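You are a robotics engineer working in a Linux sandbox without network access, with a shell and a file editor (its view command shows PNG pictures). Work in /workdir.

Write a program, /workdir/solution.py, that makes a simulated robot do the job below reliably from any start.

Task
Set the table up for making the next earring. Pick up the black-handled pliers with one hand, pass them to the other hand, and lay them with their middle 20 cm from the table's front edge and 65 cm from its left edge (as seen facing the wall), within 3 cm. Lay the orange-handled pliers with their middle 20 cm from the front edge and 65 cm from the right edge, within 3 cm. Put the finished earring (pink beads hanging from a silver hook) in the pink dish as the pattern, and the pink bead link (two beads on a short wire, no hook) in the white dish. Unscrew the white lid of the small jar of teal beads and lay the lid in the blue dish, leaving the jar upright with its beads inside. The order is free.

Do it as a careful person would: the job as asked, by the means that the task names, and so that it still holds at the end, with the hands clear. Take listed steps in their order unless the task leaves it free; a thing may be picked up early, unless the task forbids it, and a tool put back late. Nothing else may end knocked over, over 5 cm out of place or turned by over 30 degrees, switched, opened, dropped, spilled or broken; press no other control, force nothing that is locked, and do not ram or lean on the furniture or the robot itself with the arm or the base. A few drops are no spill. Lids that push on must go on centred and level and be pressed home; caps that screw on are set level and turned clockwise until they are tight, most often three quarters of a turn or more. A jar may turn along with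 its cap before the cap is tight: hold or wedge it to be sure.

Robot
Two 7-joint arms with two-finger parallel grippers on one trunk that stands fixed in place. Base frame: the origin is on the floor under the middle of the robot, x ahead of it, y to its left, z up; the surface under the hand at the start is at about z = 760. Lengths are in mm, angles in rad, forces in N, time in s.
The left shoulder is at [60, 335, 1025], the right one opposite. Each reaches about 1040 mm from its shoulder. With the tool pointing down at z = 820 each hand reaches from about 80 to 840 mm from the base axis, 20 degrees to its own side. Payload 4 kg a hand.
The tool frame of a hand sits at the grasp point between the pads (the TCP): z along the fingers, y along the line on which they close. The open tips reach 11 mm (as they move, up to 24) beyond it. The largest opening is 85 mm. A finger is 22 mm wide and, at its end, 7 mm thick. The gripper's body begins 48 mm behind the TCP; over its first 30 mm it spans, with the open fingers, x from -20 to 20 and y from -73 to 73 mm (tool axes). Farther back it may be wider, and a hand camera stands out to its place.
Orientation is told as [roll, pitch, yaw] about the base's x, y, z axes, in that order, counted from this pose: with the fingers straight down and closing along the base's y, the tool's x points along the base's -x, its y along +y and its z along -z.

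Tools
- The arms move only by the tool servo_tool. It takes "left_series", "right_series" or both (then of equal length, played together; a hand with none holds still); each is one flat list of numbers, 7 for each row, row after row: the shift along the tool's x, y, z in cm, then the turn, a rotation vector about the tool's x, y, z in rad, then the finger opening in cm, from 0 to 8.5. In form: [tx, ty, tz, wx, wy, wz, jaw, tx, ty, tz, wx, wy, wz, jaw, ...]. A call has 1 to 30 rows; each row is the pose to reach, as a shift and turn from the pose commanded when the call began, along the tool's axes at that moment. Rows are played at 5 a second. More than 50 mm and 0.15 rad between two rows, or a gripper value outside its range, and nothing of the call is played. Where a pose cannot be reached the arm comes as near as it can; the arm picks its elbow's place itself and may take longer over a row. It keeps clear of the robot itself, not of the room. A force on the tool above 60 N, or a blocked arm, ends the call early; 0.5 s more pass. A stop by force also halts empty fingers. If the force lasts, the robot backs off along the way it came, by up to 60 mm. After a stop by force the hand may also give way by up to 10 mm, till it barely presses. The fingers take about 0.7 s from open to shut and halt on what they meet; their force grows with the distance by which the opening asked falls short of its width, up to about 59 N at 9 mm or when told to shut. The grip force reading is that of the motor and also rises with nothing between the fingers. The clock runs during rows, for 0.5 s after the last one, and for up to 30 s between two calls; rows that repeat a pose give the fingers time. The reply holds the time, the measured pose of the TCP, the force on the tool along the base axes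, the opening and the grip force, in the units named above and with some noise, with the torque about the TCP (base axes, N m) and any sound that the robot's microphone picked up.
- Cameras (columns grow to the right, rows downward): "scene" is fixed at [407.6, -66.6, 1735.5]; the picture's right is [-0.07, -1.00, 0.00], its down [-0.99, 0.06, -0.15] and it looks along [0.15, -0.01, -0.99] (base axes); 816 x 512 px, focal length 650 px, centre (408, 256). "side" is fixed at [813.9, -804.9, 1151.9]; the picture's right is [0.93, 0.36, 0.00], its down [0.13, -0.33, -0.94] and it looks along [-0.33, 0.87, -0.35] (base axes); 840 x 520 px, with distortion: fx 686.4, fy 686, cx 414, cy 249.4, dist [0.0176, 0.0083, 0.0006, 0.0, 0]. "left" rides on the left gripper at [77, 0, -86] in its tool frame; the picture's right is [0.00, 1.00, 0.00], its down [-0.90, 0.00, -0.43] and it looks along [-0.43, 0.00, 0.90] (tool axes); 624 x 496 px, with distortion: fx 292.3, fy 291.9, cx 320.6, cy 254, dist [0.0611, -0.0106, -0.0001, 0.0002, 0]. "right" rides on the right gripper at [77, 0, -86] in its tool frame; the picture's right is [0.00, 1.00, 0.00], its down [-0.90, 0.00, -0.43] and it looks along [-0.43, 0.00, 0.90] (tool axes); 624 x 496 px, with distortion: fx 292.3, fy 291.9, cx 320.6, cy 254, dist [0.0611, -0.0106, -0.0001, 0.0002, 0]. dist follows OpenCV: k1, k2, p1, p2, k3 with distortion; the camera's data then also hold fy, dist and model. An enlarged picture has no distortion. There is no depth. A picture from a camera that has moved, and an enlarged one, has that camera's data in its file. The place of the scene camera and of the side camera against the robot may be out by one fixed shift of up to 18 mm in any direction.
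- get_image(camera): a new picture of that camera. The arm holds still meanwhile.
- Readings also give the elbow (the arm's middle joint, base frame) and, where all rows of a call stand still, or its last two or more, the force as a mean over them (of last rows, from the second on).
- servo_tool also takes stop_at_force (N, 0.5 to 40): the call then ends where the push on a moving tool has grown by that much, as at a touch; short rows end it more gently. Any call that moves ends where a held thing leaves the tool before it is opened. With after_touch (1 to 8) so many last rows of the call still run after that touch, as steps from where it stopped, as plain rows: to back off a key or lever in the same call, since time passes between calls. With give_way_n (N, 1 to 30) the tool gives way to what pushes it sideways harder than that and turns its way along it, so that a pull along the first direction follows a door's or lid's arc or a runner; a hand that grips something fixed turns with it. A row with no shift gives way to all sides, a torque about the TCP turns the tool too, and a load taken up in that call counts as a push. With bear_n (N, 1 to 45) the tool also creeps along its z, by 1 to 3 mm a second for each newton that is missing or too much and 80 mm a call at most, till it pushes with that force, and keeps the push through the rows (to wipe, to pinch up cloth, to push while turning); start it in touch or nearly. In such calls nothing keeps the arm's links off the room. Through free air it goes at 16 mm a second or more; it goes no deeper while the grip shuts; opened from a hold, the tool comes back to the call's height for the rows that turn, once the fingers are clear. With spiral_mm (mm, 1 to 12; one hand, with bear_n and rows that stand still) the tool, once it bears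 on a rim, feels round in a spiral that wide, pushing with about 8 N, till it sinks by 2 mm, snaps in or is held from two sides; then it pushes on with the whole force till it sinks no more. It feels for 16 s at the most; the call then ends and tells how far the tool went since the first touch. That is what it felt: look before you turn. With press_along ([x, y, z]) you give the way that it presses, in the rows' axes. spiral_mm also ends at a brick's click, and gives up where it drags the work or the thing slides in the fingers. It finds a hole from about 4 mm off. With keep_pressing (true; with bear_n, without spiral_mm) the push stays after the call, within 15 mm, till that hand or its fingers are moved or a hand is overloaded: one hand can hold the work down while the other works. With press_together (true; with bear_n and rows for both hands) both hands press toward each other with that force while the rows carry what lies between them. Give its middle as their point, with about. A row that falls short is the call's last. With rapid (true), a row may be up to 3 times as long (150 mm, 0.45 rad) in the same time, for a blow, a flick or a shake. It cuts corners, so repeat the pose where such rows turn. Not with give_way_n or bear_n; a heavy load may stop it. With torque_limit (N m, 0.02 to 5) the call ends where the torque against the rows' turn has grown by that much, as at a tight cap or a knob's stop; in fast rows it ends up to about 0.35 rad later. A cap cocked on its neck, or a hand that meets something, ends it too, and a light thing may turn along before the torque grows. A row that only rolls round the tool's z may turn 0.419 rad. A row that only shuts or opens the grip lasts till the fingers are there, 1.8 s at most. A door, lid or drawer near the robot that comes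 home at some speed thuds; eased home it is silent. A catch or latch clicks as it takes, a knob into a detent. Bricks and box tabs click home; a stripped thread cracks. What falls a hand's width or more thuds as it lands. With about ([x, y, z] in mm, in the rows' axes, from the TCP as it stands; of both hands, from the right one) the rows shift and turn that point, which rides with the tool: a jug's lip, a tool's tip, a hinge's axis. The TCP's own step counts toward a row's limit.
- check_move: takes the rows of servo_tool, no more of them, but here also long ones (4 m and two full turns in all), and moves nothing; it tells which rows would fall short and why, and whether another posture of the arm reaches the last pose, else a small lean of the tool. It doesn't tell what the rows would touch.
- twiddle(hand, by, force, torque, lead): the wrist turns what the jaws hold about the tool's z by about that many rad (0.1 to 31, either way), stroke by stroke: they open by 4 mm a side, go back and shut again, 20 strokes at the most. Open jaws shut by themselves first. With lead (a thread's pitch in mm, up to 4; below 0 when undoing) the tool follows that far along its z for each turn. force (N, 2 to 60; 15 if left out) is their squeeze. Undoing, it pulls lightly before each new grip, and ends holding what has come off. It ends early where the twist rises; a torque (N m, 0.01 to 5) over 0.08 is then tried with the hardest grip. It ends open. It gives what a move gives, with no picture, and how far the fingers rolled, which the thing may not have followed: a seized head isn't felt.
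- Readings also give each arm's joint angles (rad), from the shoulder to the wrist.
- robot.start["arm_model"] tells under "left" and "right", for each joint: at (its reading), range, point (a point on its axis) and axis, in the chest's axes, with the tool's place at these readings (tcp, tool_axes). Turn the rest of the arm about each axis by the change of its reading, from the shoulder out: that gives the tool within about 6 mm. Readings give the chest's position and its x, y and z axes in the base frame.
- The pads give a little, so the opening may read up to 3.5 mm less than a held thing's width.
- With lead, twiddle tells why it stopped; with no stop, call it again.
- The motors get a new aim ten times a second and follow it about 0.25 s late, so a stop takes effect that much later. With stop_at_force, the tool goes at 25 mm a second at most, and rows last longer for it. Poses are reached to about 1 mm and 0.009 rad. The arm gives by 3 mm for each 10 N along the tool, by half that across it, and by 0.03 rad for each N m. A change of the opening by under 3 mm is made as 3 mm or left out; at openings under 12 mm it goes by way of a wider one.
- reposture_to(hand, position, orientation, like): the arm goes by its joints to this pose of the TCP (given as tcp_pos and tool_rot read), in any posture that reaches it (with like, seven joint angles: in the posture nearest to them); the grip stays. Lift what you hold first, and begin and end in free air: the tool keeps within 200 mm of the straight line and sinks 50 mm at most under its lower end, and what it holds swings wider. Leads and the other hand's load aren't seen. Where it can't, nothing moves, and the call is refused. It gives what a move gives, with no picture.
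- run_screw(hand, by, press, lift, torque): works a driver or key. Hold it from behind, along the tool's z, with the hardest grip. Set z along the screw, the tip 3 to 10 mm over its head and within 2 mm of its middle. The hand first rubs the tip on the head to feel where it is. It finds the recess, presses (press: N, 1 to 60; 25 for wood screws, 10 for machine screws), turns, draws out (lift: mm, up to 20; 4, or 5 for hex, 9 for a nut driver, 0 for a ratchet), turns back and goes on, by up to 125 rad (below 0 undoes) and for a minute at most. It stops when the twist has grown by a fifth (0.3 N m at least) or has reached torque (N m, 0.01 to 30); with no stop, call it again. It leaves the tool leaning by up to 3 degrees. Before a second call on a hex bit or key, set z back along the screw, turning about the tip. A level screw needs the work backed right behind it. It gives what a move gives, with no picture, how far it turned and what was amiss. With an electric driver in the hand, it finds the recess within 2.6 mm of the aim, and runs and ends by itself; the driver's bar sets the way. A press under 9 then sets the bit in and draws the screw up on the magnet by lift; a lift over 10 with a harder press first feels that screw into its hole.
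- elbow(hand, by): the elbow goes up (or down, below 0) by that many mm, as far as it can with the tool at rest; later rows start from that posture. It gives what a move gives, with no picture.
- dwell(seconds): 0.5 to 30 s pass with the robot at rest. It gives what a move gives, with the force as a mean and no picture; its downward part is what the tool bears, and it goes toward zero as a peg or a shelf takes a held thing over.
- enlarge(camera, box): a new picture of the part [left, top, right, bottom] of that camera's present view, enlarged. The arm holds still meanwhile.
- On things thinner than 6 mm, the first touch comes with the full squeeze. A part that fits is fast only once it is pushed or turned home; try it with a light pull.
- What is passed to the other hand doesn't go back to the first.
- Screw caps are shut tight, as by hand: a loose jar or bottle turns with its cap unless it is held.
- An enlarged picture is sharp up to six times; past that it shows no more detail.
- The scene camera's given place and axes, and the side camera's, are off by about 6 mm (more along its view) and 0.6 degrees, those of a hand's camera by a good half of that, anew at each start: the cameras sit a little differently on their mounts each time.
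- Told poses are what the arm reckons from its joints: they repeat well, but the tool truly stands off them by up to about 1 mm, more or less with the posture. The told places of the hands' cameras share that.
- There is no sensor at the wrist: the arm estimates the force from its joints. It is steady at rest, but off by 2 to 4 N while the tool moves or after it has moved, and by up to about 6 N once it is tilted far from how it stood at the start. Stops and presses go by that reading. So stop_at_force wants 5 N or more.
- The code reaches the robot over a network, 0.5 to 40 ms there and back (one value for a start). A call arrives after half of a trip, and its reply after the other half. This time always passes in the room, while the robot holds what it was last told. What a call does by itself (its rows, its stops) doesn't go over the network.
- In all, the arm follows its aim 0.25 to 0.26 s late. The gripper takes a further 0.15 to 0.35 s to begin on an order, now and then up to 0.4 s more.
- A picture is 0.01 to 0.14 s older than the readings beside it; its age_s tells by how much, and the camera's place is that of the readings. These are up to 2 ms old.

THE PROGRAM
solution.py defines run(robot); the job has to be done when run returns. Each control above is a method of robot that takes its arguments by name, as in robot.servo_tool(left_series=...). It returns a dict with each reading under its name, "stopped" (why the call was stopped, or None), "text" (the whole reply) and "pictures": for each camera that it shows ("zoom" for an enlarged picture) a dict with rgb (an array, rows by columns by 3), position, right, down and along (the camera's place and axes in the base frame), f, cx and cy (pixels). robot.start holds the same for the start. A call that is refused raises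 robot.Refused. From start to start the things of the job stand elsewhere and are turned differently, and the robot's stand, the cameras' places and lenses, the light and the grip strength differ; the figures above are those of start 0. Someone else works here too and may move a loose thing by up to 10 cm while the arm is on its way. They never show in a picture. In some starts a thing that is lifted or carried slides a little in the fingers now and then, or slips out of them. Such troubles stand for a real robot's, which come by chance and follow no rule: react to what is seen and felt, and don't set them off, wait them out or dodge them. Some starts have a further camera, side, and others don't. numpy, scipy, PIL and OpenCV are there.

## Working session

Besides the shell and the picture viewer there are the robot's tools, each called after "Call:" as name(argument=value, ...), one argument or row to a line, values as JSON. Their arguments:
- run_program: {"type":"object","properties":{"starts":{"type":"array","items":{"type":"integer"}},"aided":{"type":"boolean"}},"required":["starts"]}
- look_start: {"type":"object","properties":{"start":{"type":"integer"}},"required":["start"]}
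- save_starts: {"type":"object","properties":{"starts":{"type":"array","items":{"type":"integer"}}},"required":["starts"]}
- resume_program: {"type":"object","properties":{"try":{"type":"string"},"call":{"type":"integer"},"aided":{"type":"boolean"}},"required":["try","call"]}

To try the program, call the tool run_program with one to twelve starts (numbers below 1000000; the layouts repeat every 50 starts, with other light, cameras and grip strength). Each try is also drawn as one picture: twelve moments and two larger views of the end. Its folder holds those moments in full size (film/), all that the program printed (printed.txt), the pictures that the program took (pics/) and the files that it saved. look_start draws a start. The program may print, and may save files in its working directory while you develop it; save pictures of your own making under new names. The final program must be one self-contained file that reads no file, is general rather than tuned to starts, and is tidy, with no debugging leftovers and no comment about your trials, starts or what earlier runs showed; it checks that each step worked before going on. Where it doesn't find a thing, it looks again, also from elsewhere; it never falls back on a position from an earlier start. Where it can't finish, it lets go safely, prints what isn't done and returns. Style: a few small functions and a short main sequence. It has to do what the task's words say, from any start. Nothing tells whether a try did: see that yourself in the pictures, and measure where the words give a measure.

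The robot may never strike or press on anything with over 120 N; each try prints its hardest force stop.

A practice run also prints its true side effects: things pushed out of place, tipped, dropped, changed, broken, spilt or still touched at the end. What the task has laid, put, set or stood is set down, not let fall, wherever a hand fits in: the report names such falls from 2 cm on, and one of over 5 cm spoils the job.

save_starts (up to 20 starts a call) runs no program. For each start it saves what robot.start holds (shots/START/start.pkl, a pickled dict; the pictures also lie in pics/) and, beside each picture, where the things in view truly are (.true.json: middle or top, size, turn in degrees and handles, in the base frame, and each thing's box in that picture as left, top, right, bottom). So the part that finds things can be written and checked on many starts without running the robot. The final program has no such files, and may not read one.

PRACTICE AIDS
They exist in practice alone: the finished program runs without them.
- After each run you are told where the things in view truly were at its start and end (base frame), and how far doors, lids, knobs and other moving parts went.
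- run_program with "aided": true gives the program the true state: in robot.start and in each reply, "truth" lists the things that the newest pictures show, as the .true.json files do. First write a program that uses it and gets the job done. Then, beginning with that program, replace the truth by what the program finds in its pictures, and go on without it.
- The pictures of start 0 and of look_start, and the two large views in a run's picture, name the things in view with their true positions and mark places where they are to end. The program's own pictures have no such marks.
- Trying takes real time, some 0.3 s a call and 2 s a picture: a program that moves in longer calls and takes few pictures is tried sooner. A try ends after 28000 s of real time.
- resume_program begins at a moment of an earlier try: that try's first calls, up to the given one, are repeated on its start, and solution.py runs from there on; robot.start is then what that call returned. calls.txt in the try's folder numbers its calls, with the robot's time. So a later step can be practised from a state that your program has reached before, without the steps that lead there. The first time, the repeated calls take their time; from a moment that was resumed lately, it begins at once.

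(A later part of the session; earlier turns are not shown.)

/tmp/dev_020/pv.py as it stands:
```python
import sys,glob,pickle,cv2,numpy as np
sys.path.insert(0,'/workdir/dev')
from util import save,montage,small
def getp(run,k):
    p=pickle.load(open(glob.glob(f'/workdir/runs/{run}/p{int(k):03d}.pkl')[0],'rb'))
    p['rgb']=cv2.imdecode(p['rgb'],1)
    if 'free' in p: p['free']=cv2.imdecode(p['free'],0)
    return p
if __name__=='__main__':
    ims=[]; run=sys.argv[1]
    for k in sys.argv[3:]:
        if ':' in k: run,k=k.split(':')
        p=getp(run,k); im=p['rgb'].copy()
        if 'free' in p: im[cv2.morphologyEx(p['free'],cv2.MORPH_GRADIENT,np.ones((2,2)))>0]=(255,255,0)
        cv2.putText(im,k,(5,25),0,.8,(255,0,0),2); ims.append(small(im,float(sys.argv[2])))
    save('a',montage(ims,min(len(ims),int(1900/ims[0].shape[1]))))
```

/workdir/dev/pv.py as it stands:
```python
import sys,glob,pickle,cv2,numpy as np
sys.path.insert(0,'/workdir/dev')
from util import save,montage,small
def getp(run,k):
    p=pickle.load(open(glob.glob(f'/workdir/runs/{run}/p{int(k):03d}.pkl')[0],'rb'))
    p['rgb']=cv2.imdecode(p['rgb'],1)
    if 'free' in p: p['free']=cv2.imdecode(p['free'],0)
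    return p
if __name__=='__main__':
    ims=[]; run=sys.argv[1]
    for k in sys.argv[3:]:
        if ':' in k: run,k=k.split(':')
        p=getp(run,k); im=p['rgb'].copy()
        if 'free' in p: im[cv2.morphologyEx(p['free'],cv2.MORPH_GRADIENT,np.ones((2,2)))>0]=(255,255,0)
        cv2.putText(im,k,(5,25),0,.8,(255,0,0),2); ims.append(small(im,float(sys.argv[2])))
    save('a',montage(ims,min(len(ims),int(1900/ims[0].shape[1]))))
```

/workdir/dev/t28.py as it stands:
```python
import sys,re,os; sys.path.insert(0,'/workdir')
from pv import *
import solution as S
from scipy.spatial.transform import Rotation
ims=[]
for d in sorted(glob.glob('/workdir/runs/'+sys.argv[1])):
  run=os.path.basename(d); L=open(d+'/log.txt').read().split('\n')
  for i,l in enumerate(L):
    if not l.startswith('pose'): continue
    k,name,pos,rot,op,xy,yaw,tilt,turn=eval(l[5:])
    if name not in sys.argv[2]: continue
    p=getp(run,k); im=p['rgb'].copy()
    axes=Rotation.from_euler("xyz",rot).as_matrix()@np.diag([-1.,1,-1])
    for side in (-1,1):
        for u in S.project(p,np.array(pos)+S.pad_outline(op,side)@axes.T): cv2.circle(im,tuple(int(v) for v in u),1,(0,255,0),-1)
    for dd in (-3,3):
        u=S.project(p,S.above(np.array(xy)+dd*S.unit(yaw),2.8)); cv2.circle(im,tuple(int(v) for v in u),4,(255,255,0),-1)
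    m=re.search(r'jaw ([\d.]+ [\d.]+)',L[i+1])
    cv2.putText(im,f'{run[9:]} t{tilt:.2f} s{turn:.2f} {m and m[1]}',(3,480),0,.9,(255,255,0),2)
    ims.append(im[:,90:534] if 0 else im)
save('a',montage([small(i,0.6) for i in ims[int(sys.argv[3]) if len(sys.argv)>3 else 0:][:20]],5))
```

Call:
run_program(
  starts=[1257,107,257,307,357,407],
)

```text
start 1257: the program ran to its end; ended at 104 s after 102 calls; force stops 0; side effects: none; picture: runs/033_start1257/film.png
truly, at the start (base frame, mm): flat-nose pliers middle [739.0, 86.0, 765.0], turned -90.0 degrees; work table top [650.0, 150.0, 760.0], turned -90.0 degrees; round-nose pliers middle [662.0, 32.0, 766.0], turned -90.0 degrees; bead earring middle [910.0, 265.0, 761.0], turned -48.0 degrees; sorting dish middle [710.0, -110.0, 772.0], turned -90.0 degrees; bead link middle [694.0, 246.0, 763.0], turned 114.0 degrees; sorting dish middle [438.0, -184.0, 772.0], turned 7.0 degrees; teal bead jar middle [480.0, -90.0, 789.0], turned -90.0 degrees; sorting dish middle [453.0, 181.0, 772.0], turned -7.0 degrees; jar lid middle [480.0, -90.0, 815.0], turned -90.0 degrees; ear hook middle [605.0, 226.0, 761.0], turned -29.0 degrees; steel bangle middle [650.0, -185.0, 762.0], turned -90.0 degrees; ear hook middle [593.0, 305.0, 761.0], turned -35.0 degrees; brass bangle middle [620.0, -270.0, 762.0], turned -90.0 degrees; round-nose pliers handle middle [636.0, 28.0, 766.0], turned to -0.0 degrees (shut 0.0, open 15.0); ear hook middle [633.0, 287.0, 761.0], turned -151.0 degrees
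truly, at the end (base frame, mm): flat-nose pliers middle [739.0, 86.0, 765.0], turned -90.0 degrees; work table top [650.0, 150.0, 760.0], turned -90.0 degrees; round-nose pliers middle [662.0, 32.0, 766.0], turned -90.0 degrees; bead earring middle [707.0, -105.0, 766.0], turned 177.0 degrees; sorting dish middle [710.0, -110.0, 772.0], turned -90.0 degrees; bead link middle [694.0, 246.0, 763.0], turned 114.0 degrees; sorting dish middle [438.0, -184.0, 772.0], turned 7.0 degrees; teal bead jar middle [480.0, -90.0, 789.0], turned -90.0 degrees; sorting dish middle [453.0, 181.0, 772.0], turned -7.0 degrees; water jug middle [630.0, -525.0, 832.0], turned -70.0 degrees; sponge middle [580.0, -380.0, 776.0]; head pin middle [568.0, 364.0, 761.0], turned 160.0 degrees; head pin middle [572.0, 364.0, 761.0], turned 164.0 degrees; head pin middle [576.0, 363.0, 761.0], turned 169.0 degrees; head pin middle [581.0, 363.0, 761.0], turned 174.0 degrees; head pin middle [585.0, 366.0, 761.0], turned 178.0 degrees
truly, parts that move: round-nose pliers handle turns from 0 (shut) to 15 (open) degrees: -0 at the start, -0 to -0 on the way, -0 at the end; kitchen scale tare button slides from 0 (shut) to 2 (open) mm: -0 at the start, -0 to -0 on the way, -0 at the end; cleaner start key slides from 0 (shut) to 2 (open) mm: -0 at the start, -0 to -0 on the way, -0 at the end; cleaner time key slides from 0 (shut) to 2 (open) mm: -0 at the start, -0 to -0 on the way, -0 at the end; bead drop turns from -125 (shut) to 125 (open) degrees: -101.7 at the start, -101.7 to 115.1 on the way, -20.9 at the end; flat-nose pliers handle turns from 0 (shut) to 24 (open) degrees: -0 at the start, -0 to -0 on the way, -0 at the end
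trouble: the fingers closed on nothing

start 107: the program ran to its end; ended at 123 s after 104 calls; force stops 0; side effects: none; picture: runs/033_start107/film.png
truly, at the start (base frame, mm): flat-nose pliers middle [739.0, 86.0, 765.0], turned -90.0 degrees; work table top [650.0, 150.0, 760.0], turned -90.0 degrees; round-nose pliers middle [662.0, 32.0, 766.0], turned -90.0 degrees; sorting dish middle [710.0, -110.0, 772.0], turned -90.0 degrees; bead link middle [694.0, 246.0, 763.0], turned 114.0 degrees; sorting dish middle [438.0, -184.0, 772.0], turned 7.0 degrees; teal bead jar middle [480.0, -90.0, 789.0], turned -90.0 degrees; sorting dish middle [453.0, 181.0, 772.0], turned -7.0 degrees; jar lid middle [480.0, -90.0, 815.0], turned -90.0 degrees; brass bangle middle [620.0, -270.0, 762.0], turned -90.0 degrees; steel bangle middle [650.0, -185.0, 762.0], turned -90.0 degrees; round-nose pliers handle middle [636.0, 28.0, 766.0], turned to -0.0 degrees (shut 0.0, open 15.0); sponge middle [580.0, -380.0, 776.0]; flat-nose pliers handle middle [734.0, 125.0, 764.0], turned to -0.0 degrees (shut 0.0, open 24.0); bead tub lid middle [801.0, 292.0, 764.0], turned -90.0 degrees; heart charm middle [760.0, 59.0, 770.0], turned -172.0 degrees
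truly, at the end (base frame, mm): flat-nose pliers middle [739.0, 86.0, 765.0], turned -90.0 degrees; work table top [650.0, 150.0, 760.0], turned -90.0 degrees; round-nose pliers middle [662.0, 32.0, 766.0], turned -90.0 degrees; bead earring middle [718.0, -107.0, 765.0], turned -26.0 degrees; sorting dish middle [710.0, -110.0, 772.0], turned -90.0 degrees; bead link middle [694.0, 246.0, 763.0], turned 114.0 degrees; sorting dish middle [438.0, -184.0, 772.0], turned 7.0 degrees; teal bead jar middle [480.0, -90.0, 789.0], turned -90.0 degrees; sorting dish middle [453.0, 181.0, 772.0], turned -7.0 degrees; water jug middle [630.0, -525.0, 832.0], turned -70.0 degrees; kitchen scale tare button middle [524.0, 715.0, 779.0], slid to -0.0 (shut 0.0, open 2.0); sponge middle [580.0, -380.0, 776.0]; kitchen scale middle [610.0, 770.0, 769.0], turned -90.0 degrees; brass bangle middle [620.0, -270.0, 762.0], turned -90.0 degrees; cleaner start key middle [786.0, -416.0, 802.0], slid to -0.0 (shut 0.0, open 2.0); teardrop pendant mould middle [750.0, 680.0, 764.0], turned -90.0 degrees
truly, parts that move: round-nose pliers handle turns from 0 (shut) to 15 (open) degrees: -0 at the start, -0 to -0 on the way, -0 at the end; flat-nose pliers handle turns from 0 (shut) to 24 (open) degrees: -0 at the start, -0 to -0 on the way, -0 at the end; kitchen scale tare button slides from 0 (shut) to 2 (open) mm: -0 at the start, -0 to -0 on the way, -0 at the end; cleaner start key slides from 0 (shut) to 2 (open) mm: -0 at the start, -0 to -0 on the way, -0 at the end; cleaner time key slides from 0 (shut) to 2 (open) mm: -0 at the start, -0 to -0 on the way, -0 at the end; pin end turns from 0 (shut) to 85 (open) degrees: 0 at the start, 0 to 0 on the way, 0 at the end; pin end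 turns from 0 (shut) to 85 (open) degrees: 0 at the start, 0 to 0 on the way, 0 at the end; pin end turns from 0 (shut) to 85 (open) degrees: 0 at the start, 0 to 0 on the way, 0 at the end

start 257: the program ran to its end; ended at 81 s after 77 calls; force stops 0; side effects: none; picture: runs/033_start257/film.png
truly, at the start (base frame, mm): flat-nose pliers middle [739.0, 86.0, 765.0], turned -90.0 degrees; work table top [650.0, 150.0, 760.0], turned -90.0 degrees; round-nose pliers middle [662.0, 32.0, 766.0], turned -90.0 degrees; sorting dish middle [710.0, -110.0, 772.0], turned -90.0 degrees; bead link middle [694.0, 246.0, 763.0], turned 114.0 degrees; sorting dish middle [438.0, -184.0, 772.0], turned 7.0 degrees; teal bead jar middle [480.0, -90.0, 789.0], turned -90.0 degrees; sorting dish middle [453.0, 181.0, 772.0], turned -7.0 degrees; ear hook middle [593.0, 305.0, 761.0], turned -35.0 degrees; head pin middle [568.0, 364.0, 761.0], turned 160.0 degrees; head pin middle [572.0, 364.0, 761.0], turned 164.0 degrees; head pin middle [576.0, 363.0, 761.0], turned 169.0 degrees; head pin middle [581.0, 363.0, 761.0], turned 174.0 degrees; head pin middle [585.0, 366.0, 761.0], turned 178.0 degrees; head pin middle [589.0, 363.0, 761.0], turned -178.0 degrees; head pin middle [593.0, 364.0, 761.0], turned -174.0 degrees
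truly, at the end (base frame, mm): flat-nose pliers middle [739.0, 86.0, 765.0], turned -90.0 degrees; work table top [650.0, 150.0, 760.0], turned -90.0 degrees; round-nose pliers middle [662.0, 32.0, 766.0], turned -90.0 degrees; bead earring middle [715.0, -104.0, 765.0], turned -2.0 degrees; sorting dish middle [710.0, -110.0, 772.0], turned -90.0 degrees; bead link middle [694.0, 246.0, 763.0], turned 114.0 degrees; sorting dish middle [438.0, -184.0, 772.0], turned 7.0 degrees; teal bead jar middle [480.0, -90.0, 789.0], turned -90.0 degrees; sorting dish middle [453.0, 181.0, 772.0], turned -7.0 degrees; water jug middle [630.0, -525.0, 832.0], turned -70.0 degrees; kitchen scale tare button middle [524.0, 715.0, 779.0], slid to -0.0 (shut 0.0, open 2.0); sponge middle [580.0, -380.0, 776.0]; kitchen scale middle [610.0, 770.0, 769.0], turned -90.0 degrees; brass bangle middle [620.0, -270.0, 762.0], turned -90.0 degrees; cleaner start key middle [786.0, -416.0, 802.0], slid to -0.0 (shut 0.0, open 2.0); teardrop pendant mould middle [750.0, 680.0, 764.0], turned -90.0 degrees
truly, parts that move: kitchen scale tare button slides from 0 (shut) to 2 (open) mm: -0 at the start, -0 to -0 on the way, -0 at the end; cleaner start key slides from 0 (shut) to 2 (open) mm: -0 at the start, -0 to -0 on the way, -0 at the end; flat-nose pliers handle turns from 0 (shut) to 24 (open) degrees: -0 at the start, -0 to -0 on the way, -0 at the end; round-nose pliers handle turns from 0 (shut) to 15 (open) degrees: -0 at the start, -0 to -0 on the way, -0 at the end; pin end turns from 0 (shut) to 85 (open) degrees: 0 at the start, 0 to 0 on the way, 0 at the end; pin end turns from 0 (shut) to 85 (open) degrees: 0 at the start, 0 to 0 on the way, 0 at the end; pin end turns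 from 0 (shut) to 85 (open) degrees: 0 at the start, 0 to 0 on the way, 0 at the end; pin end turns from 0 (shut) to 85 (open) degrees: 0 at the start, 0 to 0 on the way, 0 at the end

start 307: the program ran to its end; ended at 102 s after 95 calls; force stops 0; side effects: none; picture: runs/033_start307/film.png
truly, at the start (base frame, mm): flat-nose pliers middle [739.0, 86.0, 765.0], turned -90.0 degrees; work table top [650.0, 150.0, 760.0], turned -90.0 degrees; round-nose pliers middle [662.0, 32.0, 766.0], turned -90.0 degrees; sorting dish middle [710.0, -110.0, 772.0], turned -90.0 degrees; bead link middle [694.0, 246.0, 763.0], turned 114.0 degrees; sorting dish middle [438.0, -184.0, 772.0], turned 7.0 degrees; teal bead jar middle [480.0, -90.0, 789.0], turned -90.0 degrees; sorting dish middle [453.0, 181.0, 772.0], turned -7.0 degrees; jar lid middle [480.0, -90.0, 815.0], turned -90.0 degrees; brass bangle middle [620.0, -270.0, 762.0], turned -90.0 degrees; ear hook middle [621.0, 200.0, 761.0], turned -5.0 degrees; ear hook middle [620.0, 195.0, 761.0], turned -92.0 degrees; steel bangle middle [650.0, -185.0, 762.0], turned -90.0 degrees; ear hook middle [621.0, 169.0, 761.0], turned 9.0 degrees; ear hook middle [620.0, 169.0, 761.0], turned -166.0 degrees; sponge middle [580.0, -380.0, 776.0]
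truly, at the end (base frame, mm): flat-nose pliers middle [739.0, 86.0, 765.0], turned -90.0 degrees; work table top [650.0, 150.0, 760.0], turned -90.0 degrees; round-nose pliers middle [662.0, 32.0, 766.0], turned -90.0 degrees; bead earring middle [718.0, -110.0, 765.0], turned -39.0 degrees; sorting dish middle [710.0, -110.0, 772.0], turned -90.0 degrees; bead link middle [694.0, 246.0, 763.0], turned 114.0 degrees; sorting dish middle [438.0, -184.0, 772.0], turned 7.0 degrees; teal bead jar middle [480.0, -90.0, 789.0], turned -90.0 degrees; sorting dish middle [453.0, 181.0, 772.0], turned -7.0 degrees; water jug middle [630.0, -525.0, 832.0], turned -70.0 degrees; kitchen scale tare button middle [524.0, 715.0, 779.0], slid to -0.0 (shut 0.0, open 2.0); sponge middle [580.0, -380.0, 776.0]; kitchen scale middle [610.0, 770.0, 769.0], turned -90.0 degrees; brass bangle middle [620.0, -270.0, 762.0], turned -90.0 degrees; cleaner start key middle [786.0, -416.0, 802.0], slid to -0.0 (shut 0.0, open 2.0); teardrop pendant mould middle [750.0, 680.0, 764.0], turned -90.0 degrees
truly, parts that move: kitchen scale tare button slides from 0 (shut) to 2 (open) mm: -0 at the start, -0 to -0 on the way, -0 at the end; round-nose pliers handle turns from 0 (shut) to 15 (open) degrees: -0 at the start, -0 to -0 on the way, -0 at the end; cleaner time key slides from 0 (shut) to 2 (open) mm: -0 at the start, -0 to -0 on the way, -0 at the end; cleaner start key slides from 0 (shut) to 2 (open) mm: -0 at the start, -0 to -0 on the way, -0 at the end; flat-nose pliers handle turns from 0 (shut) to 24 (open) degrees: -0 at the start, -0 to -0 on the way, -0 at the end; bottom left findings cabinet drawer slides from 0 (shut) to 117 (open) mm: 0 at the start, 0 to 0 on the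 way, 0 at the end; bead drop turns from -125 (shut) to 125 (open) degrees: -101.7 at the start, -125 to -101.7 on the way, -124 at the end
trouble: the fingers closed on nothing

start 357: the program ran to its end; ended at 77 s after 73 calls; force stops 0; side effects: none; picture: runs/033_start357/film.png
truly, at the start (base frame, mm): flat-nose pliers middle [739.0, 86.0, 765.0], turned -90.0 degrees; work table top [650.0, 150.0, 760.0], turned -90.0 degrees; round-nose pliers middle [662.0, 32.0, 766.0], turned -90.0 degrees; sorting dish middle [710.0, -110.0, 772.0], turned -90.0 degrees; bead link middle [694.0, 246.0, 763.0], turned 114.0 degrees; sorting dish middle [438.0, -184.0, 772.0], turned 7.0 degrees; teal bead jar middle [480.0, -90.0, 789.0], turned -90.0 degrees; sorting dish middle [453.0, 181.0, 772.0], turned -7.0 degrees; jar lid middle [480.0, -90.0, 815.0], turned -90.0 degrees; steel bangle middle [650.0, -185.0, 762.0], turned -90.0 degrees; round-nose pliers handle middle [636.0, 28.0, 766.0], turned to -0.0 degrees (shut 0.0, open 15.0); brass bangle middle [620.0, -270.0, 762.0], turned -90.0 degrees; ear hook middle [592.0, 305.0, 761.0], turned -35.0 degrees; ear hook middle [637.0, 291.0, 761.0], turned -1.0 degrees; sponge middle [580.0, -380.0, 776.0]; heart charm middle [750.0, -22.0, 770.0], turned 20.0 degrees
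truly, at the end (base frame, mm): flat-nose pliers middle [739.0, 86.0, 765.0], turned -90.0 degrees; work table top [650.0, 150.0, 760.0], turned -90.0 degrees; round-nose pliers middle [662.0, 32.0, 766.0], turned -90.0 degrees; bead earring middle [720.0, -107.0, 765.0], turned -32.0 degrees; sorting dish middle [710.0, -110.0, 772.0], turned -90.0 degrees; bead link middle [694.0, 246.0, 763.0], turned 114.0 degrees; sorting dish middle [438.0, -184.0, 772.0], turned 7.0 degrees; teal bead jar middle [480.0, -90.0, 789.0], turned -90.0 degrees; sorting dish middle [453.0, 181.0, 772.0], turned -7.0 degrees; water jug middle [630.0, -525.0, 832.0], turned -70.0 degrees; kitchen scale tare button middle [524.0, 715.0, 779.0], slid to -0.0 (shut 0.0, open 2.0); sponge middle [580.0, -380.0, 776.0]; kitchen scale middle [610.0, 770.0, 769.0], turned -90.0 degrees; brass bangle middle [620.0, -270.0, 762.0], turned -90.0 degrees; cleaner start key middle [786.0, -416.0, 802.0], slid to -0.0 (shut 0.0, open 2.0); teardrop pendant mould middle [750.0, 680.0, 764.0], turned -90.0 degrees
truly, parts that move: round-nose pliers handle turns from 0 (shut) to 15 (open) degrees: -0 at the start, -0 to -0 on the way, -0 at the end; kitchen scale tare button slides from 0 (shut) to 2 (open) mm: -0 at the start, -0 to -0 on the way, -0 at the end; cleaner start key slides from 0 (shut) to 2 (open) mm: -0 at the start, -0 to -0 on the way, -0 at the end; flat-nose pliers handle turns from 0 (shut) to 24 (open) degrees: -0 at the start, -0 to -0 on the way, -0 at the end; bead drop turns from -125 (shut) to 125 (open) degrees: -101.7 at the start, -125 to -101.7 on the way, -124.5 at the end

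start 407: the program ran to its end; ended at 80 s after 80 calls; force stops 0; side effects: none; picture: runs/033_start407/film.png
truly, at the start (base frame, mm): flat-nose pliers middle [739.0, 86.0, 765.0], turned -90.0 degrees; work table top [650.0, 150.0, 760.0], turned -90.0 degrees; round-nose pliers middle [662.0, 32.0, 766.0], turned -90.0 degrees; sorting dish middle [710.0, -110.0, 772.0], turned -90.0 degrees; bead link middle [694.0, 246.0, 763.0], turned 114.0 degrees; sorting dish middle [438.0, -184.0, 772.0], turned 7.0 degrees; teal bead jar middle [480.0, -90.0, 789.0], turned -90.0 degrees; sorting dish middle [453.0, 181.0, 772.0], turned -7.0 degrees; jar lid middle [480.0, -90.0, 815.0], turned -90.0 degrees; ear hook middle [605.0, 226.0, 761.0], turned -29.0 degrees; ear hook middle [621.0, 200.0, 761.0], turned -5.0 degrees; ear hook middle [593.0, 305.0, 761.0], turned -35.0 degrees; ear hook middle [633.0, 287.0, 761.0], turned -151.0 degrees; head pin middle [568.0, 364.0, 761.0], turned 160.0 degrees; ear hook middle [637.0, 291.0, 761.0], turned -1.0 degrees; head pin middle [572.0, 364.0, 761.0], turned 164.0 degrees
truly, at the end (base frame, mm): flat-nose pliers middle [739.0, 86.0, 765.0], turned -90.0 degrees; work table top [650.0, 150.0, 760.0], turned -90.0 degrees; round-nose pliers middle [662.0, 32.0, 766.0], turned -90.0 degrees; bead earring middle [718.0, -105.0, 765.0], turned -10.0 degrees; sorting dish middle [710.0, -110.0, 772.0], turned -90.0 degrees; bead link middle [694.0, 246.0, 763.0], turned 114.0 degrees; sorting dish middle [438.0, -184.0, 772.0], turned 7.0 degrees; teal bead jar middle [480.0, -90.0, 789.0], turned -90.0 degrees; sorting dish middle [453.0, 181.0, 772.0], turned -7.0 degrees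; water jug middle [630.0, -525.0, 832.0], turned -70.0 degrees; kitchen scale tare button middle [524.0, 715.0, 779.0], slid to -0.0 (shut 0.0, open 2.0); sponge middle [580.0, -380.0, 776.0]; head pin middle [568.0, 364.0, 761.0], turned 160.0 degrees; head pin middle [572.0, 364.0, 761.0], turned 164.0 degrees; head pin middle [576.0, 363.0, 761.0], turned 169.0 degrees; head pin middle [581.0, 363.0, 761.0], turned 174.0 degrees
truly, parts that move: kitchen scale tare button slides from 0 (shut) to 2 (open) mm: -0 at the start, -0 to -0 on the way, -0 at the end; cleaner start key slides from 0 (shut) to 2 (open) mm: -0 at the start, -0 to -0 on the way, -0 at the end; bead drop turns from -125 (shut) to 125 (open) degrees: -101.7 at the start, -125 to -96.9 on the way, -124.8 at the end; round-nose pliers handle turns from 0 (shut) to 15 (open) degrees: -0 at the start, -0 to -0 on the way, -0 at the end
```

```bash
cd /workdir/dev; python t28.py "033*" earring; grep -B12 "^pose" ../runs/033*/log.txt | grep plan | cut -c1-150
```

```text
../runs/033_start107/log.txt-plan 3.97 left [-2.1  0.1  0. ] [ 0.12  0.95  5.7  15.2 ] [897.1 270.5] -55
../runs/033_start1257/log.txt-plan 3.97 left [-2.1  0.1  0. ] [ 0.12  0.95  5.7  15.2 ] [895.7 270.1] -55
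../runs/033_start1257/log.txt-plan 3.35 left [-3.9  0.1  0. ] [ 3.02  0.95  5.7  15.2 ] [933.6 261.8] -135
../runs/033_start257/log.txt-plan 2.99 left [-2.1  0.   0. ] [ 0.    0.95  5.7  14.  ] [896.  270.6] -55
../runs/033_start307/log.txt-plan 3.97 left [-2.1  0.1  0. ] [ 0.12  0.95  5.7  15.2 ] [895.6 269.2] -55
../runs/033_start307/log.txt-plan 4.11 left [-2.1  0.   0. ] [ 0.    0.95  5.7  14.  ] [897.3 265.2] -59
../runs/033_start357/log.txt-plan 2.99 left [-2.1  0.   0. ] [ 0.    0.95  5.7  14.  ] [897.1 269.4] -55
../runs/033_start407/log.txt-plan 3.03 left [-2.3  0.   0. ] [ 0.    0.85  5.7  14.  ] [895.1 268.3] -56
```

View /workdir/view/a.png

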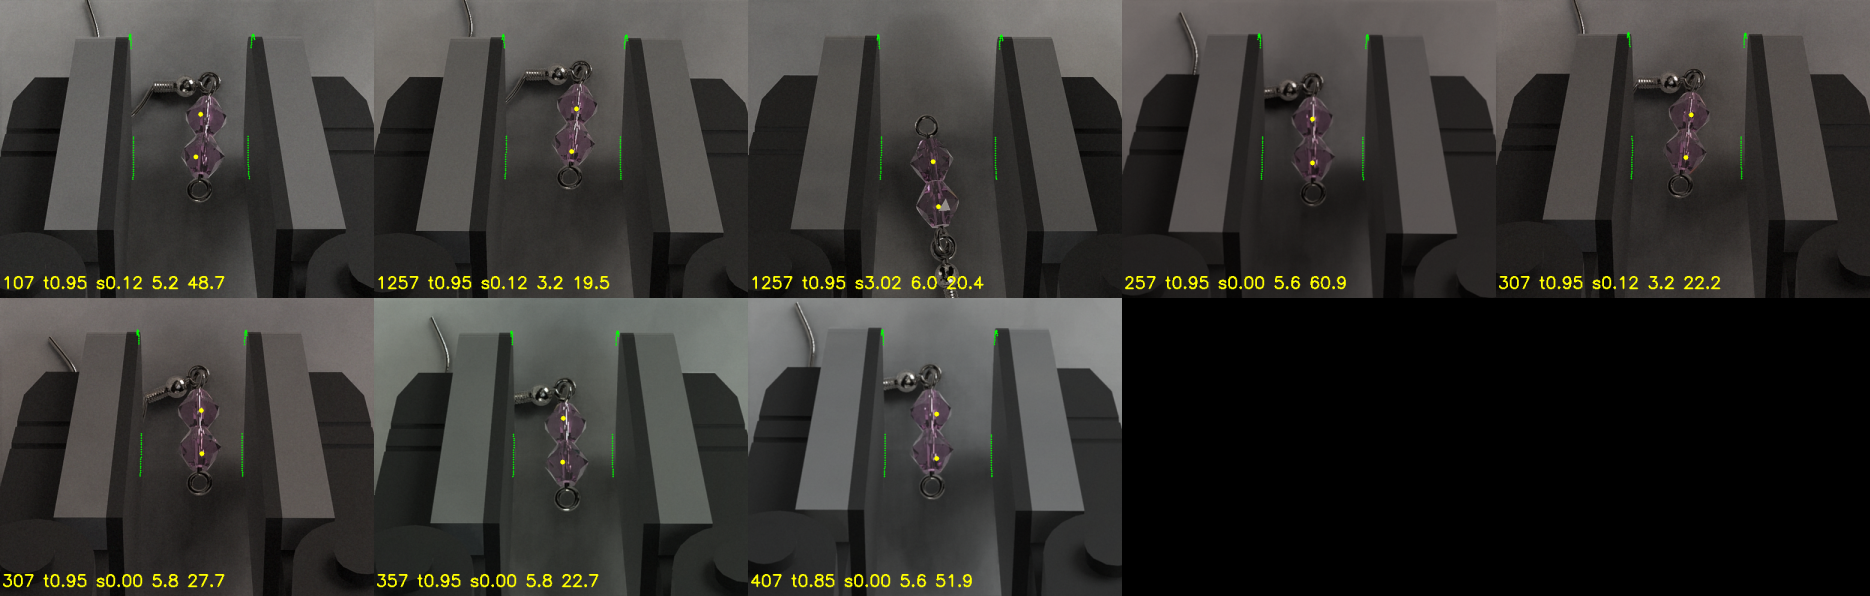

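```bash
cd /workdir/dev; ls; wc -l p*.py; cat build.py
```

```text
allpics.py
base.py
brief.sh
build.py
crop.py
e1.py
e2.py
e3.py
ed.py
env.py
exp1.py
exp2.py
exp3.py
exp4.py
gather.py
kin_test.py
last_good.py
lay.py
layouts.pkl
lg.sh
p1_motion.py
p2_vision.py
p3_find.py
p4_bench.py
p5_handle.py
p6_steps.py
pv.py
t1.py
t10.py
t11.py
t12.py
t13.py
t14.py
t15.py
t16.py
t17.py
t18.py
t19.py
t2.py
t20.py
t21.py
t22.py
t23.py
t24.py
t25.py
t26.py
t27.py
t27.txt
t28.py
t29.py
t3.py
t30.py
t31.py
t4.py
t5.py
t6.py
t7.py
t8.py
t9.py
util.py
  318 p1_motion.py
   97 p2_vision.py
  218 p3_find.py
  266 p4_bench.py
  205 p5_handle.py
  331 p6_steps.py
   16 pv.py
 1451 total
import sys,os
only=[a for a in sys.argv[1:] if a!='final']
s=''.join(open(f'/workdir/dev/{f}').read() for f in sorted(os.listdir('/workdir/dev')) if f[0]=='p' and f[1].isdigit() and f.endswith('.py'))
if 'final' in sys.argv:
    s=''.join(l for l in s.splitlines(True) if '#DEV' not in l)
    while '\n\n\n\n' in s: s=s.replace('\n\n\n\n','\n\n\n')
else: s=s.replace('ONLY = []','ONLY = %r'%only)
open('/workdir/solution.py','w').write(s); compile(s,'s','exec'); print(len(s.splitlines()),'lines')
```

```bash
cd /workdir/dev; cat p1_motion.py p2_vision.py
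```

```text
"""Sets the table up for the next earring. Lengths in mm, angles in rad, base frame."""
import contextlib
import itertools
from collections import Counter, namedtuple

import cv2
import numpy as np
from scipy import ndimage
from scipy.optimize import least_squares, minimize
from scipy.spatial.transform import Rotation

TABLE = 760.0
UP = np.array([0.0, 0.0, 1.0])
UPPER_ARM, FOREARM, WRIST_TO_TCP, TRUNK_CLEARANCE = 420.8, 314.3, 309.5, 150.0
JOINT_LIMITS = np.array([3.05, 2.2, 3.05, 2.53, 3.05, 2.04, 3.05])
FINGERS_DOWN = np.diag([1.0, -1.0, -1.0])
OPEN = 85.0
PAD_CORNER = 4.0
# The wall cabinet overhangs the table from this far behind the front edge, at this height.
CABINET_FRONT, CABINET_BOTTOM = 638.0, 215.0


ONLY = []  #DEV
KEPT = [0]  #DEV
np.set_printoptions(suppress=True, precision=2, linewidth=200)  #DEV
def log(*a):  #DEV
    print(*a, file=open('log.txt', 'a'))  #DEV
def keep(p):  #DEV
    import pickle  #DEV
    KEPT[0] += 1; log('pic', KEPT[0])  #DEV
    q = dict(p, rgb=cv2.imencode('.png', p['rgb'])[1])  #DEV
    if 'free' in q: q['free'] = cv2.imencode('.png', q['free'])[1]  #DEV
    pickle.dump(q, open('p%03d.pkl' % KEPT[0], 'wb'))  #DEV


class Trouble(Exception):
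    """A step went wrong in a way that a fresh look and another try may mend."""


# ---------------------------------------------------------------- geometry

def unit(angle):
    return np.array([np.cos(angle), np.sin(angle)])


def bearing(v):
    return np.arctan2(v[1], v[0])


def wrap(angle):
    return (angle + np.pi) % (2 * np.pi) - np.pi


def placed(points, xy, yaw):
    """Points of a thing's own plane, with the thing at `xy` and turned by `yaw`."""
    return xy + np.asarray(points, float) @ np.array([unit(yaw), unit(yaw + np.pi / 2)])


def along(corners, count):
    """Evenly spaced points on a polyline."""
    corners = np.asarray(corners, float)
    run = np.r_[0, np.cumsum(np.linalg.norm(np.diff(corners, axis=0), axis=1))]
    return np.stack([np.interp(np.linspace(0, run[-1], count), run, c) for c in corners.T], 1)


def above(xy, height):
    """The points at this height over the table."""
    xy = np.asarray(xy, float)[..., :2]
    return np.concatenate([xy, np.broadcast_to(TABLE + height, xy.shape[:-1])[..., None]], -1)


def attitude(heading, tilt, roll=0.0):
    """Tool axes with the camera's side facing `heading` and the fingers leaning that way by `tilt`."""
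    return Rotation.from_euler("ZYX", [heading, -tilt, roll]).as_matrix() @ FINGERS_DOWN


def angles_of(axes):
    return Rotation.from_matrix(axes @ FINGERS_DOWN).as_euler("ZYX") * [1, -1, 1]


def alike(pose, other):
    return np.linalg.norm(pose[0] - other[0]) < 30 and np.abs(pose[1] - other[1]).max() < 0.3


def tip_reach(opening):
    """How far the fingertips stand beyond the TCP."""
    return np.sqrt(57.15 ** 2 - (opening / 2 - 5.6) ** 2) - 32.85


def hand_boxes(opening):
    """The hand as boxes (x, y, z ranges) in the tool frame, from the fingertips back."""
    tip, half = tip_reach(opening), opening / 2
    finger = [[(-11, 11), (half, half + 7), (tip - 38, tip)],
              [(-8, 8), (half + 7, half + 14), (tip - 38, tip - 6)],
              [(-14, 14), (half + 2, half + 31), (tip - 58, tip - 38)],
              [(-19.5, 19.5), (half, half + 13), (tip - 60, tip - 41)],
              [(-19.5, 19.5), (0, half + 8), (-84, tip - 60)],
              [(-10, 10), (half + 8, 62 + half / 4), (-95, tip - 56)]]
    mirrored = [[x, (-y[1], -y[0]), z] for x, y, z in finger]
    body = [[(-32, 32), (-42, 42), (-103, -63)], [(-54, 38), (-38, 38), (-230, -85)],
            [(38, 99), (-15, 15), (-125, -84)], [(38, 81), (-47, 47), (-166, -140)]]
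    return np.array(finger + mirrored + body, float)


def box_points(boxes, count):
    return np.array([list(itertools.product(*np.linspace(b[:, 0], b[:, 1], count, axis=1))) for b in boxes])


# ---------------------------------------------------------------- arms

WRIST = [(-48, 48), (-48, 48), (-360, -230)]
BULK = box_points(np.r_[hand_boxes(OPEN)[-4:], [WRIST]], 3).reshape(-1, 3)


def turned_over(wrist):
    """The other set of wrist angles that gives the same pose."""
    return wrap(wrist * [1, -1, 1] + [np.pi, 0, np.pi])


class Arm:
    def __init__(self, robot, name, readings):
        self.robot, self.name, self.readings = robot, name, readings
        self.side = 1 if name == "left" else -1
        self.shoulder = np.array([60.0, 335.0 * self.side, 1025.0])
        self.signs = np.array([-self.side, 1, self.side, 1, self.side, 1, self.side])
        self.jaw = OPEN
        self.mount = np.zeros(4)
        self.load = None
        self.barred = []
        self.cabinet = np.inf

    def read(self, what):
        return np.array(self.readings[f"{self.name}_{what}"])

    @property
    def position(self):
        return self.read("tcp_pos")

    @property
    def axes(self):
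        return Rotation.from_euler("xyz", self.read("tool_rot")).as_matrix() @ np.diag([-1.0, 1.0, -1.0])

    @property
    def pose(self):
        return self.position, self.axes

    @property
    def gripping(self):
        return self.read("grip_force") > 8

    def outward(self, point):
        return bearing(point[:2] - self.shoulder[:2])

    def ducked(self, position, axes):
        """The pose, drawn back as far as it takes to keep the hand clear of the wall cabinet."""
        x, _, z = (position + BULK @ axes.T).T
        over = np.max(x - self.cabinet - 2 * np.maximum(TABLE + CABINET_BOTTOM - z, 0), initial=0)
        return position - [over, 0, 0], axes

    def raised(self, position, axes):
        return self.ducked(above(position, max(position[2] - TABLE, 200)), axes)

    def posture(self, position, axes):
        """Joint angles for this pose with the elbow up and far from the limits, and the room left."""
        wrist = position - WRIST_TO_TCP * axes[:, 2]
        span = np.linalg.norm(wrist - self.shoulder)
        barred = any(alike((position, axes), pose) for pose in self.barred)
        if barred or wrist[0] < TRUNK_CLEARANCE or not 330 < span < UPPER_ARM + FOREARM - 8:
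            return None, -1.0
        line = (wrist - self.shoulder) / span
        out = np.cross(UP, line) / np.hypot(*line[:2])
        foot = (span ** 2 + UPPER_ARM ** 2 - FOREARM ** 2) / (2 * span)
        options = []
        for swivel in (0.3, 0.7, -0.1):
            off = np.cos(swivel) * np.cross(line, out) + np.sin(swivel) * self.side * out
            elbow = foot * line + np.sqrt(UPPER_ARM ** 2 - foot ** 2) * off
            upper, fore, hinge = elbow / UPPER_ARM, (span * line - elbow) / FOREARM, np.cross(off, line)
            frames = [np.stack([np.cross(hinge, z), hinge, z], 1) for z in (upper, fore)]
            first, last = Rotation.from_matrix([frames[0], frames[1].T @ axes * [-1, -1, 1]]).as_euler("ZYZ")
            for hand in (last, turned_over(last)):
                options.append(np.r_[first, np.arccos(upper @ fore), hand])
        room = [min(np.min(JOINT_LIMITS - np.abs(q)), 0.6) - 0.01 * k for k, q in enumerate(options)]
        return options[int(np.argmax(room))] * self.signs, max(room)

    def pose_at(self, joints):
        joints = joints * self.signs
        upper = Rotation.from_euler("ZYZ", joints[:3])
        fore = upper * Rotation.from_euler("Y", joints[3])
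        hand = fore * Rotation.from_euler("ZYZ", joints[4:])
        reach = upper.apply(UPPER_ARM * UP) + fore.apply(FOREARM * UP) + hand.apply(WRIST_TO_TCP * UP)
        return self.shoulder + reach, hand.as_matrix() * [-1, -1, 1]

    def rows(self, poses):
        """servo_tool's rows for (position, axes, opening) triples."""
        here, axes = self.position, self.axes
        rows, turn = [], np.zeros(3)
        for p, a, jaw in poses:
            short = Rotation.from_matrix(axes.T @ a).as_rotvec()
            long = short * (1 - 2 * np.pi / max(np.linalg.norm(short), 1e-9))
            turn = min(short, long, key=lambda v: np.linalg.norm(v - turn))
            rows += [*(axes.T @ (p - here) / 10), *turn, jaw / 10]
        return {f"{self.name}_series": [float(v) for v in rows]}

    def line(self, position, axes, step, winding=0, start=None):
        """Poses on the straight way to this one, at most `step` apart."""
        origin, first = (start or self.pose)[0], angles_of((start or self.pose)[1])
        turn = wrap(angles_of(axes) - first)
        turn[0] -= 2 * np.pi * winding * np.sign(turn[0])
        count = int(max(np.linalg.norm(position - origin) / step, np.linalg.norm(turn) / 0.13)) + 1
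        for count in (count, 2 * count, 4 * count):
            poses = [(*self.ducked(origin + t * (position - origin), attitude(*(first + t * turn))), self.jaw)
                     for t in np.arange(1, count + 1) / count]
            if np.linalg.norm(np.diff([origin] + [pose[0] for pose in poses], axis=0), axis=1).max() < 46:
                break
        return poses

    def sweep(self, position, axes):
        """Poses on the way that the joints would take, high over the table; it unwinds a twisted wrist."""
        high = self.raised(position, axes)
        here, there = self.read("joint angles"), self.posture(*high)[0]
        if there is None:
            return self.line(position, axes, 40.0)
        poses, error = [self.pose], self.position - self.pose_at(here)[0]
        for t in np.linspace(0, 1, 300):
            p, a = self.pose_at(here + t * (there - here))
            p, a = self.ducked(np.maximum(p + (1 - t) * error, [-np.inf, -np.inf, TABLE + 170]), a)
            if t == 1 or np.linalg.norm(p - poses[-1][0]) > 30 or np.linalg.norm(a - poses[-1][1]) > 0.14:
                poses.append((p, a, self.jaw))
        return poses[1:] + self.line(position, axes, 40.0, start=high)

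    def play(self, poses, **options):
        """Moves through the poses; tells whether a touch that was asked for ended the move."""
        for k in range(0, len(poses), 22):
            reply = self.robot.servo_tool(**self.rows(poses[k:k + 22]), **options)
            self.readings.update(reply)
            log('  %6.1f' % reply['clock'], self.name, self.position.round(1), (self.position - poses[k:k + 22][-1][0]).round(1), np.degrees(angles_of(self.axes)).round(), 'F', self.read('ft_force'), 'T', self.read('torque'), 'jaw', self.read('opening'), self.read('grip_force'), self.read('joint angles')[4:], reply['stopped'] or '', reply.get('sound', ''))  #DEV
            if reply["stopped"] and "as much as was asked" in reply["stopped"]:
                return True
            if reply["stopped"]:
                raise Trouble(reply["stopped"])
        return False

    def move(self, position, axes=None, step=30.0, **options):
        poses = self.line(position, self.axes if axes is None else axes, step)
        touched = self.play(poses + poses[-1:], **options)
        if not touched and np.linalg.norm(self.position - poses[-1][0]) > 8:
            self.barred.append(poses[-1][:2])
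            raise Trouble("the hand fell short")
        return touched

    def grip(self, opening):
        self.jaw = opening
        self.play([(self.position, self.axes, opening)] * 3)

    def holds(self, width):
        return self.gripping and max(width - 5, 5) < self.read("opening") < width + min(width / 2, 6)

    def in_reach(self, poses):
        text = self.robot.check_move(**self.rows(poses))["text"]
        if "fall short" in text: log('check', self.name, text)  #DEV
        return "fall short" not in text

    def follow(self, poses, sequel):
        """Takes this way if it is open; tells whether the hand got to its end and can go on from there."""
        if not self.in_reach(poses[::-1][::len(poses) // 20 + 1][::-1] + sequel):
            return False
        self.play(poses + poses[-1:])
        return alike(self.pose, poses[-1]) and (not sequel or self.in_reach(sequel))

    def travel(self, position, axes, then=()):
        """Goes through free air to a pose from which the poses `then` can follow."""
        sequel = [(p, a, self.jaw) for p, a in then]
        middle = (np.array([520.0, 50.0 + 220 * self.side, 990.0]), attitude(0.0, 0.2))
        for attempt in range(3):
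            if attempt:
                log('detour', attempt)  #DEV
                self.play(self.line(*self.raised(*self.pose), 40.0))
                if attempt == 2:
                    self.play(self.sweep(*middle))
                    self.unwind()
                if self.follow(self.sweep(position, axes), sequel):
                    return
            if any(self.follow(self.line(position, axes, 40.0, winding), sequel) for winding in (0, 1)):
                return
        self.barred.append((position, axes))
        raise Trouble("a pose is out of reach")

    def unwind(self):
        """Where the wrist has come to bend backward, straightens it, turns it over and returns to the pose."""
        joints = self.read("joint angles")
        poses = [(*self.pose_at(np.r_[joints[:5], bend, joints[6]]), self.jaw)
                 for bend in np.arange(joints[5], -0.3, 0.1)]
        if poses:
            self.play(poses + poses[-1:])
            joints = self.read("joint angles")
            with contextlib.suppress(self.robot.Refused):
                self.readings.update(self.robot.reposture_to(
                    hand=self.name, position=self.position.tolist(), orientation=self.read("tool_rot").tolist(),
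                    like=np.r_[joints[:4], turned_over(joints[4:])].tolist()))
            log('unwound', self.readings['clock'], joints, self.read('joint angles'), self.readings['stopped'])  #DEV
            self.play(poses[::-1] + poses[:1])

    def lower(self, position, slow_from=6.0, end=-6.0):
        """Goes down till it touches or is at `end`; gives the height reached. Heights count from `position`."""
        if self.position[2] > position[2] + 45:
            self.play(self.line(position + 40 * UP, self.axes, 30.0))
        quick = self.line(position + slow_from * UP, self.axes, 4.5)
        slow = [(position + height * UP, self.axes, self.jaw) for height in np.arange(slow_from - 1.3, end, -1.3)]
        self.play(quick + slow, stop_at_force=6)
        return self.position[2] - position[2]

    def rise(self, by):
        poses = self.line(self.position + by * UP, self.axes, 30.0)
        self.play(poses + poses[-1:])

    def solids(self):
        boxes = hand_boxes(self.read("opening")) + [-1.0, 1.0]
        return list(self.position + box_points(boxes, 4) @ self.axes.T)


# ---------------------------------------------------------------- pictures

def project(picture, points):
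    """Pixel (column, row) of base-frame points."""
    rays = points - picture["position"]
    flat = np.stack([rays @ picture["right"], rays @ picture["down"]], -1)
    flat /= np.maximum(rays @ picture["along"], 1.0)[..., None]
    k1, k2 = picture.get("dist", (0, 0))[:2]
    r2 = np.minimum((flat ** 2).sum(-1, keepdims=True), 3.0)
    focal = [picture["f"], picture.get("fy", picture["f"])]
    return flat * (1 + k1 * r2 + k2 * r2 ** 2) * focal + [picture["cx"] - 0.5, picture["cy"] - 0.5]


def remount(picture, mount):
    """The picture with its camera shifted along its own axes and rolled by `mount`."""
    axes = np.stack([picture["right"], picture["down"], picture["along"]], 1)
    right, down, _ = (axes @ Rotation.from_euler("z", mount[3]).as_matrix()).T
    return dict(picture, position=picture["position"] + axes @ mount[:3], right=right, down=down)


def uncovered(picture, solids):
    """Mask of the pixels that these convex solids, given as sets of points, leave free."""
    free = np.ones(picture["rgb"].shape[:2], np.uint8)
    for points in solids:
        if np.all((points - picture["position"]) @ picture["along"] > 1):
            cv2.fillConvexPoly(free, cv2.convexHull(project(picture, points).astype(np.int32)), 0)
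    return free


def pad_outline(opening, side):
    """The rounded end of a pad's inner face, in the tool frame."""
    arc = np.linspace(0, np.pi, 40)
    x = PAD_CORNER * np.cos(arc) + np.sign(np.cos(arc)) * (11 - PAD_CORNER)
    z = tip_reach(opening) - PAD_CORNER * (1 - np.sin(arc))
    return np.stack([x, np.full(40, side * opening / 2), z], 1)


def pad_pixels(picture):
    """Pixels of the dark pad face in an enlarged picture of a fingertip."""
    grey = cv2.GaussianBlur(picture["rgb"].mean(2), (0, 0), 1.2)
    dark, light = np.percentile(grey, [4, 75])
    labels, _ = ndimage.label(ndimage.binary_opening(grey < dark + 0.22 * (light - dark), iterations=3))
    sizes = np.bincount(labels.ravel())[1:]
    return np.argwhere(labels == 1 + np.argmax(sizes))[:, ::-1]


def fit_mount(pictures, position, axes, opening):
    """The camera's correction that puts both fingertips where they are seen."""
    def extremes(pixels, side):
        return np.array([pixels[:, 1].min(), (side * pixels[:, 0]).min()])

    seen = {side: extremes(pad_pixels(p), side) - 0.5 for side, p in pictures.items()}

    def errors(mount):
        return np.concatenate([
            extremes(project(remount(p, mount), position + pad_outline(opening, side) @ axes.T), side) - seen[side]
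            for side, p in pictures.items()])

    return least_squares(errors, np.zeros(4), x_scale=[1, 1, 1, 0.01]).x


class View:
    """A square of one level over the table as seen from above: rows run along x, columns along y.

    `tone` holds the logarithm of each colour against that of the bare table."""

    def __init__(self, picture, centre, radius, cell, height):
        steps = np.arange(-radius, radius + cell / 2, cell)
        self.cell, self.corner = cell, np.asarray(centre[:2]) - radius
        self.xy = centre[:2] + np.stack(np.meshgrid(steps, steps, indexing="ij"), -1)
        pixels = project(picture, above(self.xy, height)).astype(np.float32)
        free = picture.get("free", np.ones(picture["rgb"].shape[:2], np.uint8))
        self.valid = cv2.remap(free, pixels, None, cv2.INTER_NEAREST) > 0
        shrink = picture["f"] * cell / (picture["position"][2] - TABLE)
        rgb = cv2.GaussianBlur(picture["rgb"].astype(np.float32), (0, 0), max(0.4 * shrink, 0.5))
        self.tone = np.log(cv2.remap(rgb, pixels, None, cv2.INTER_LINEAR, borderMode=cv2.BORDER_REPLICATE) + 8)
        self.tone -= table_tone(picture["rgb"][free > 0])
        self.tone[~self.valid] = 0

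    def mix(self, red, green, blue):
        return self.tone @ np.float32([red, green, blue])

    def sample(self, image, xy):
        index = np.moveaxis((xy - self.corner) / self.cell, -1, 0)
        return ndimage.map_coordinates(image, index, order=1, mode="nearest")

    def near(self, xy, radius):
        return np.linalg.norm(self.xy - xy[:2], axis=-1) < radius


def table_tone(pixels):
    """The table is the commonest of the brighter colours."""
    tones = np.log(pixels.reshape(-1, 3)[::7].astype(np.float32) + 8)
    grey = tones.mean(1)
    return np.median(tones[grey > np.percentile(grey, 40)], 0)
```

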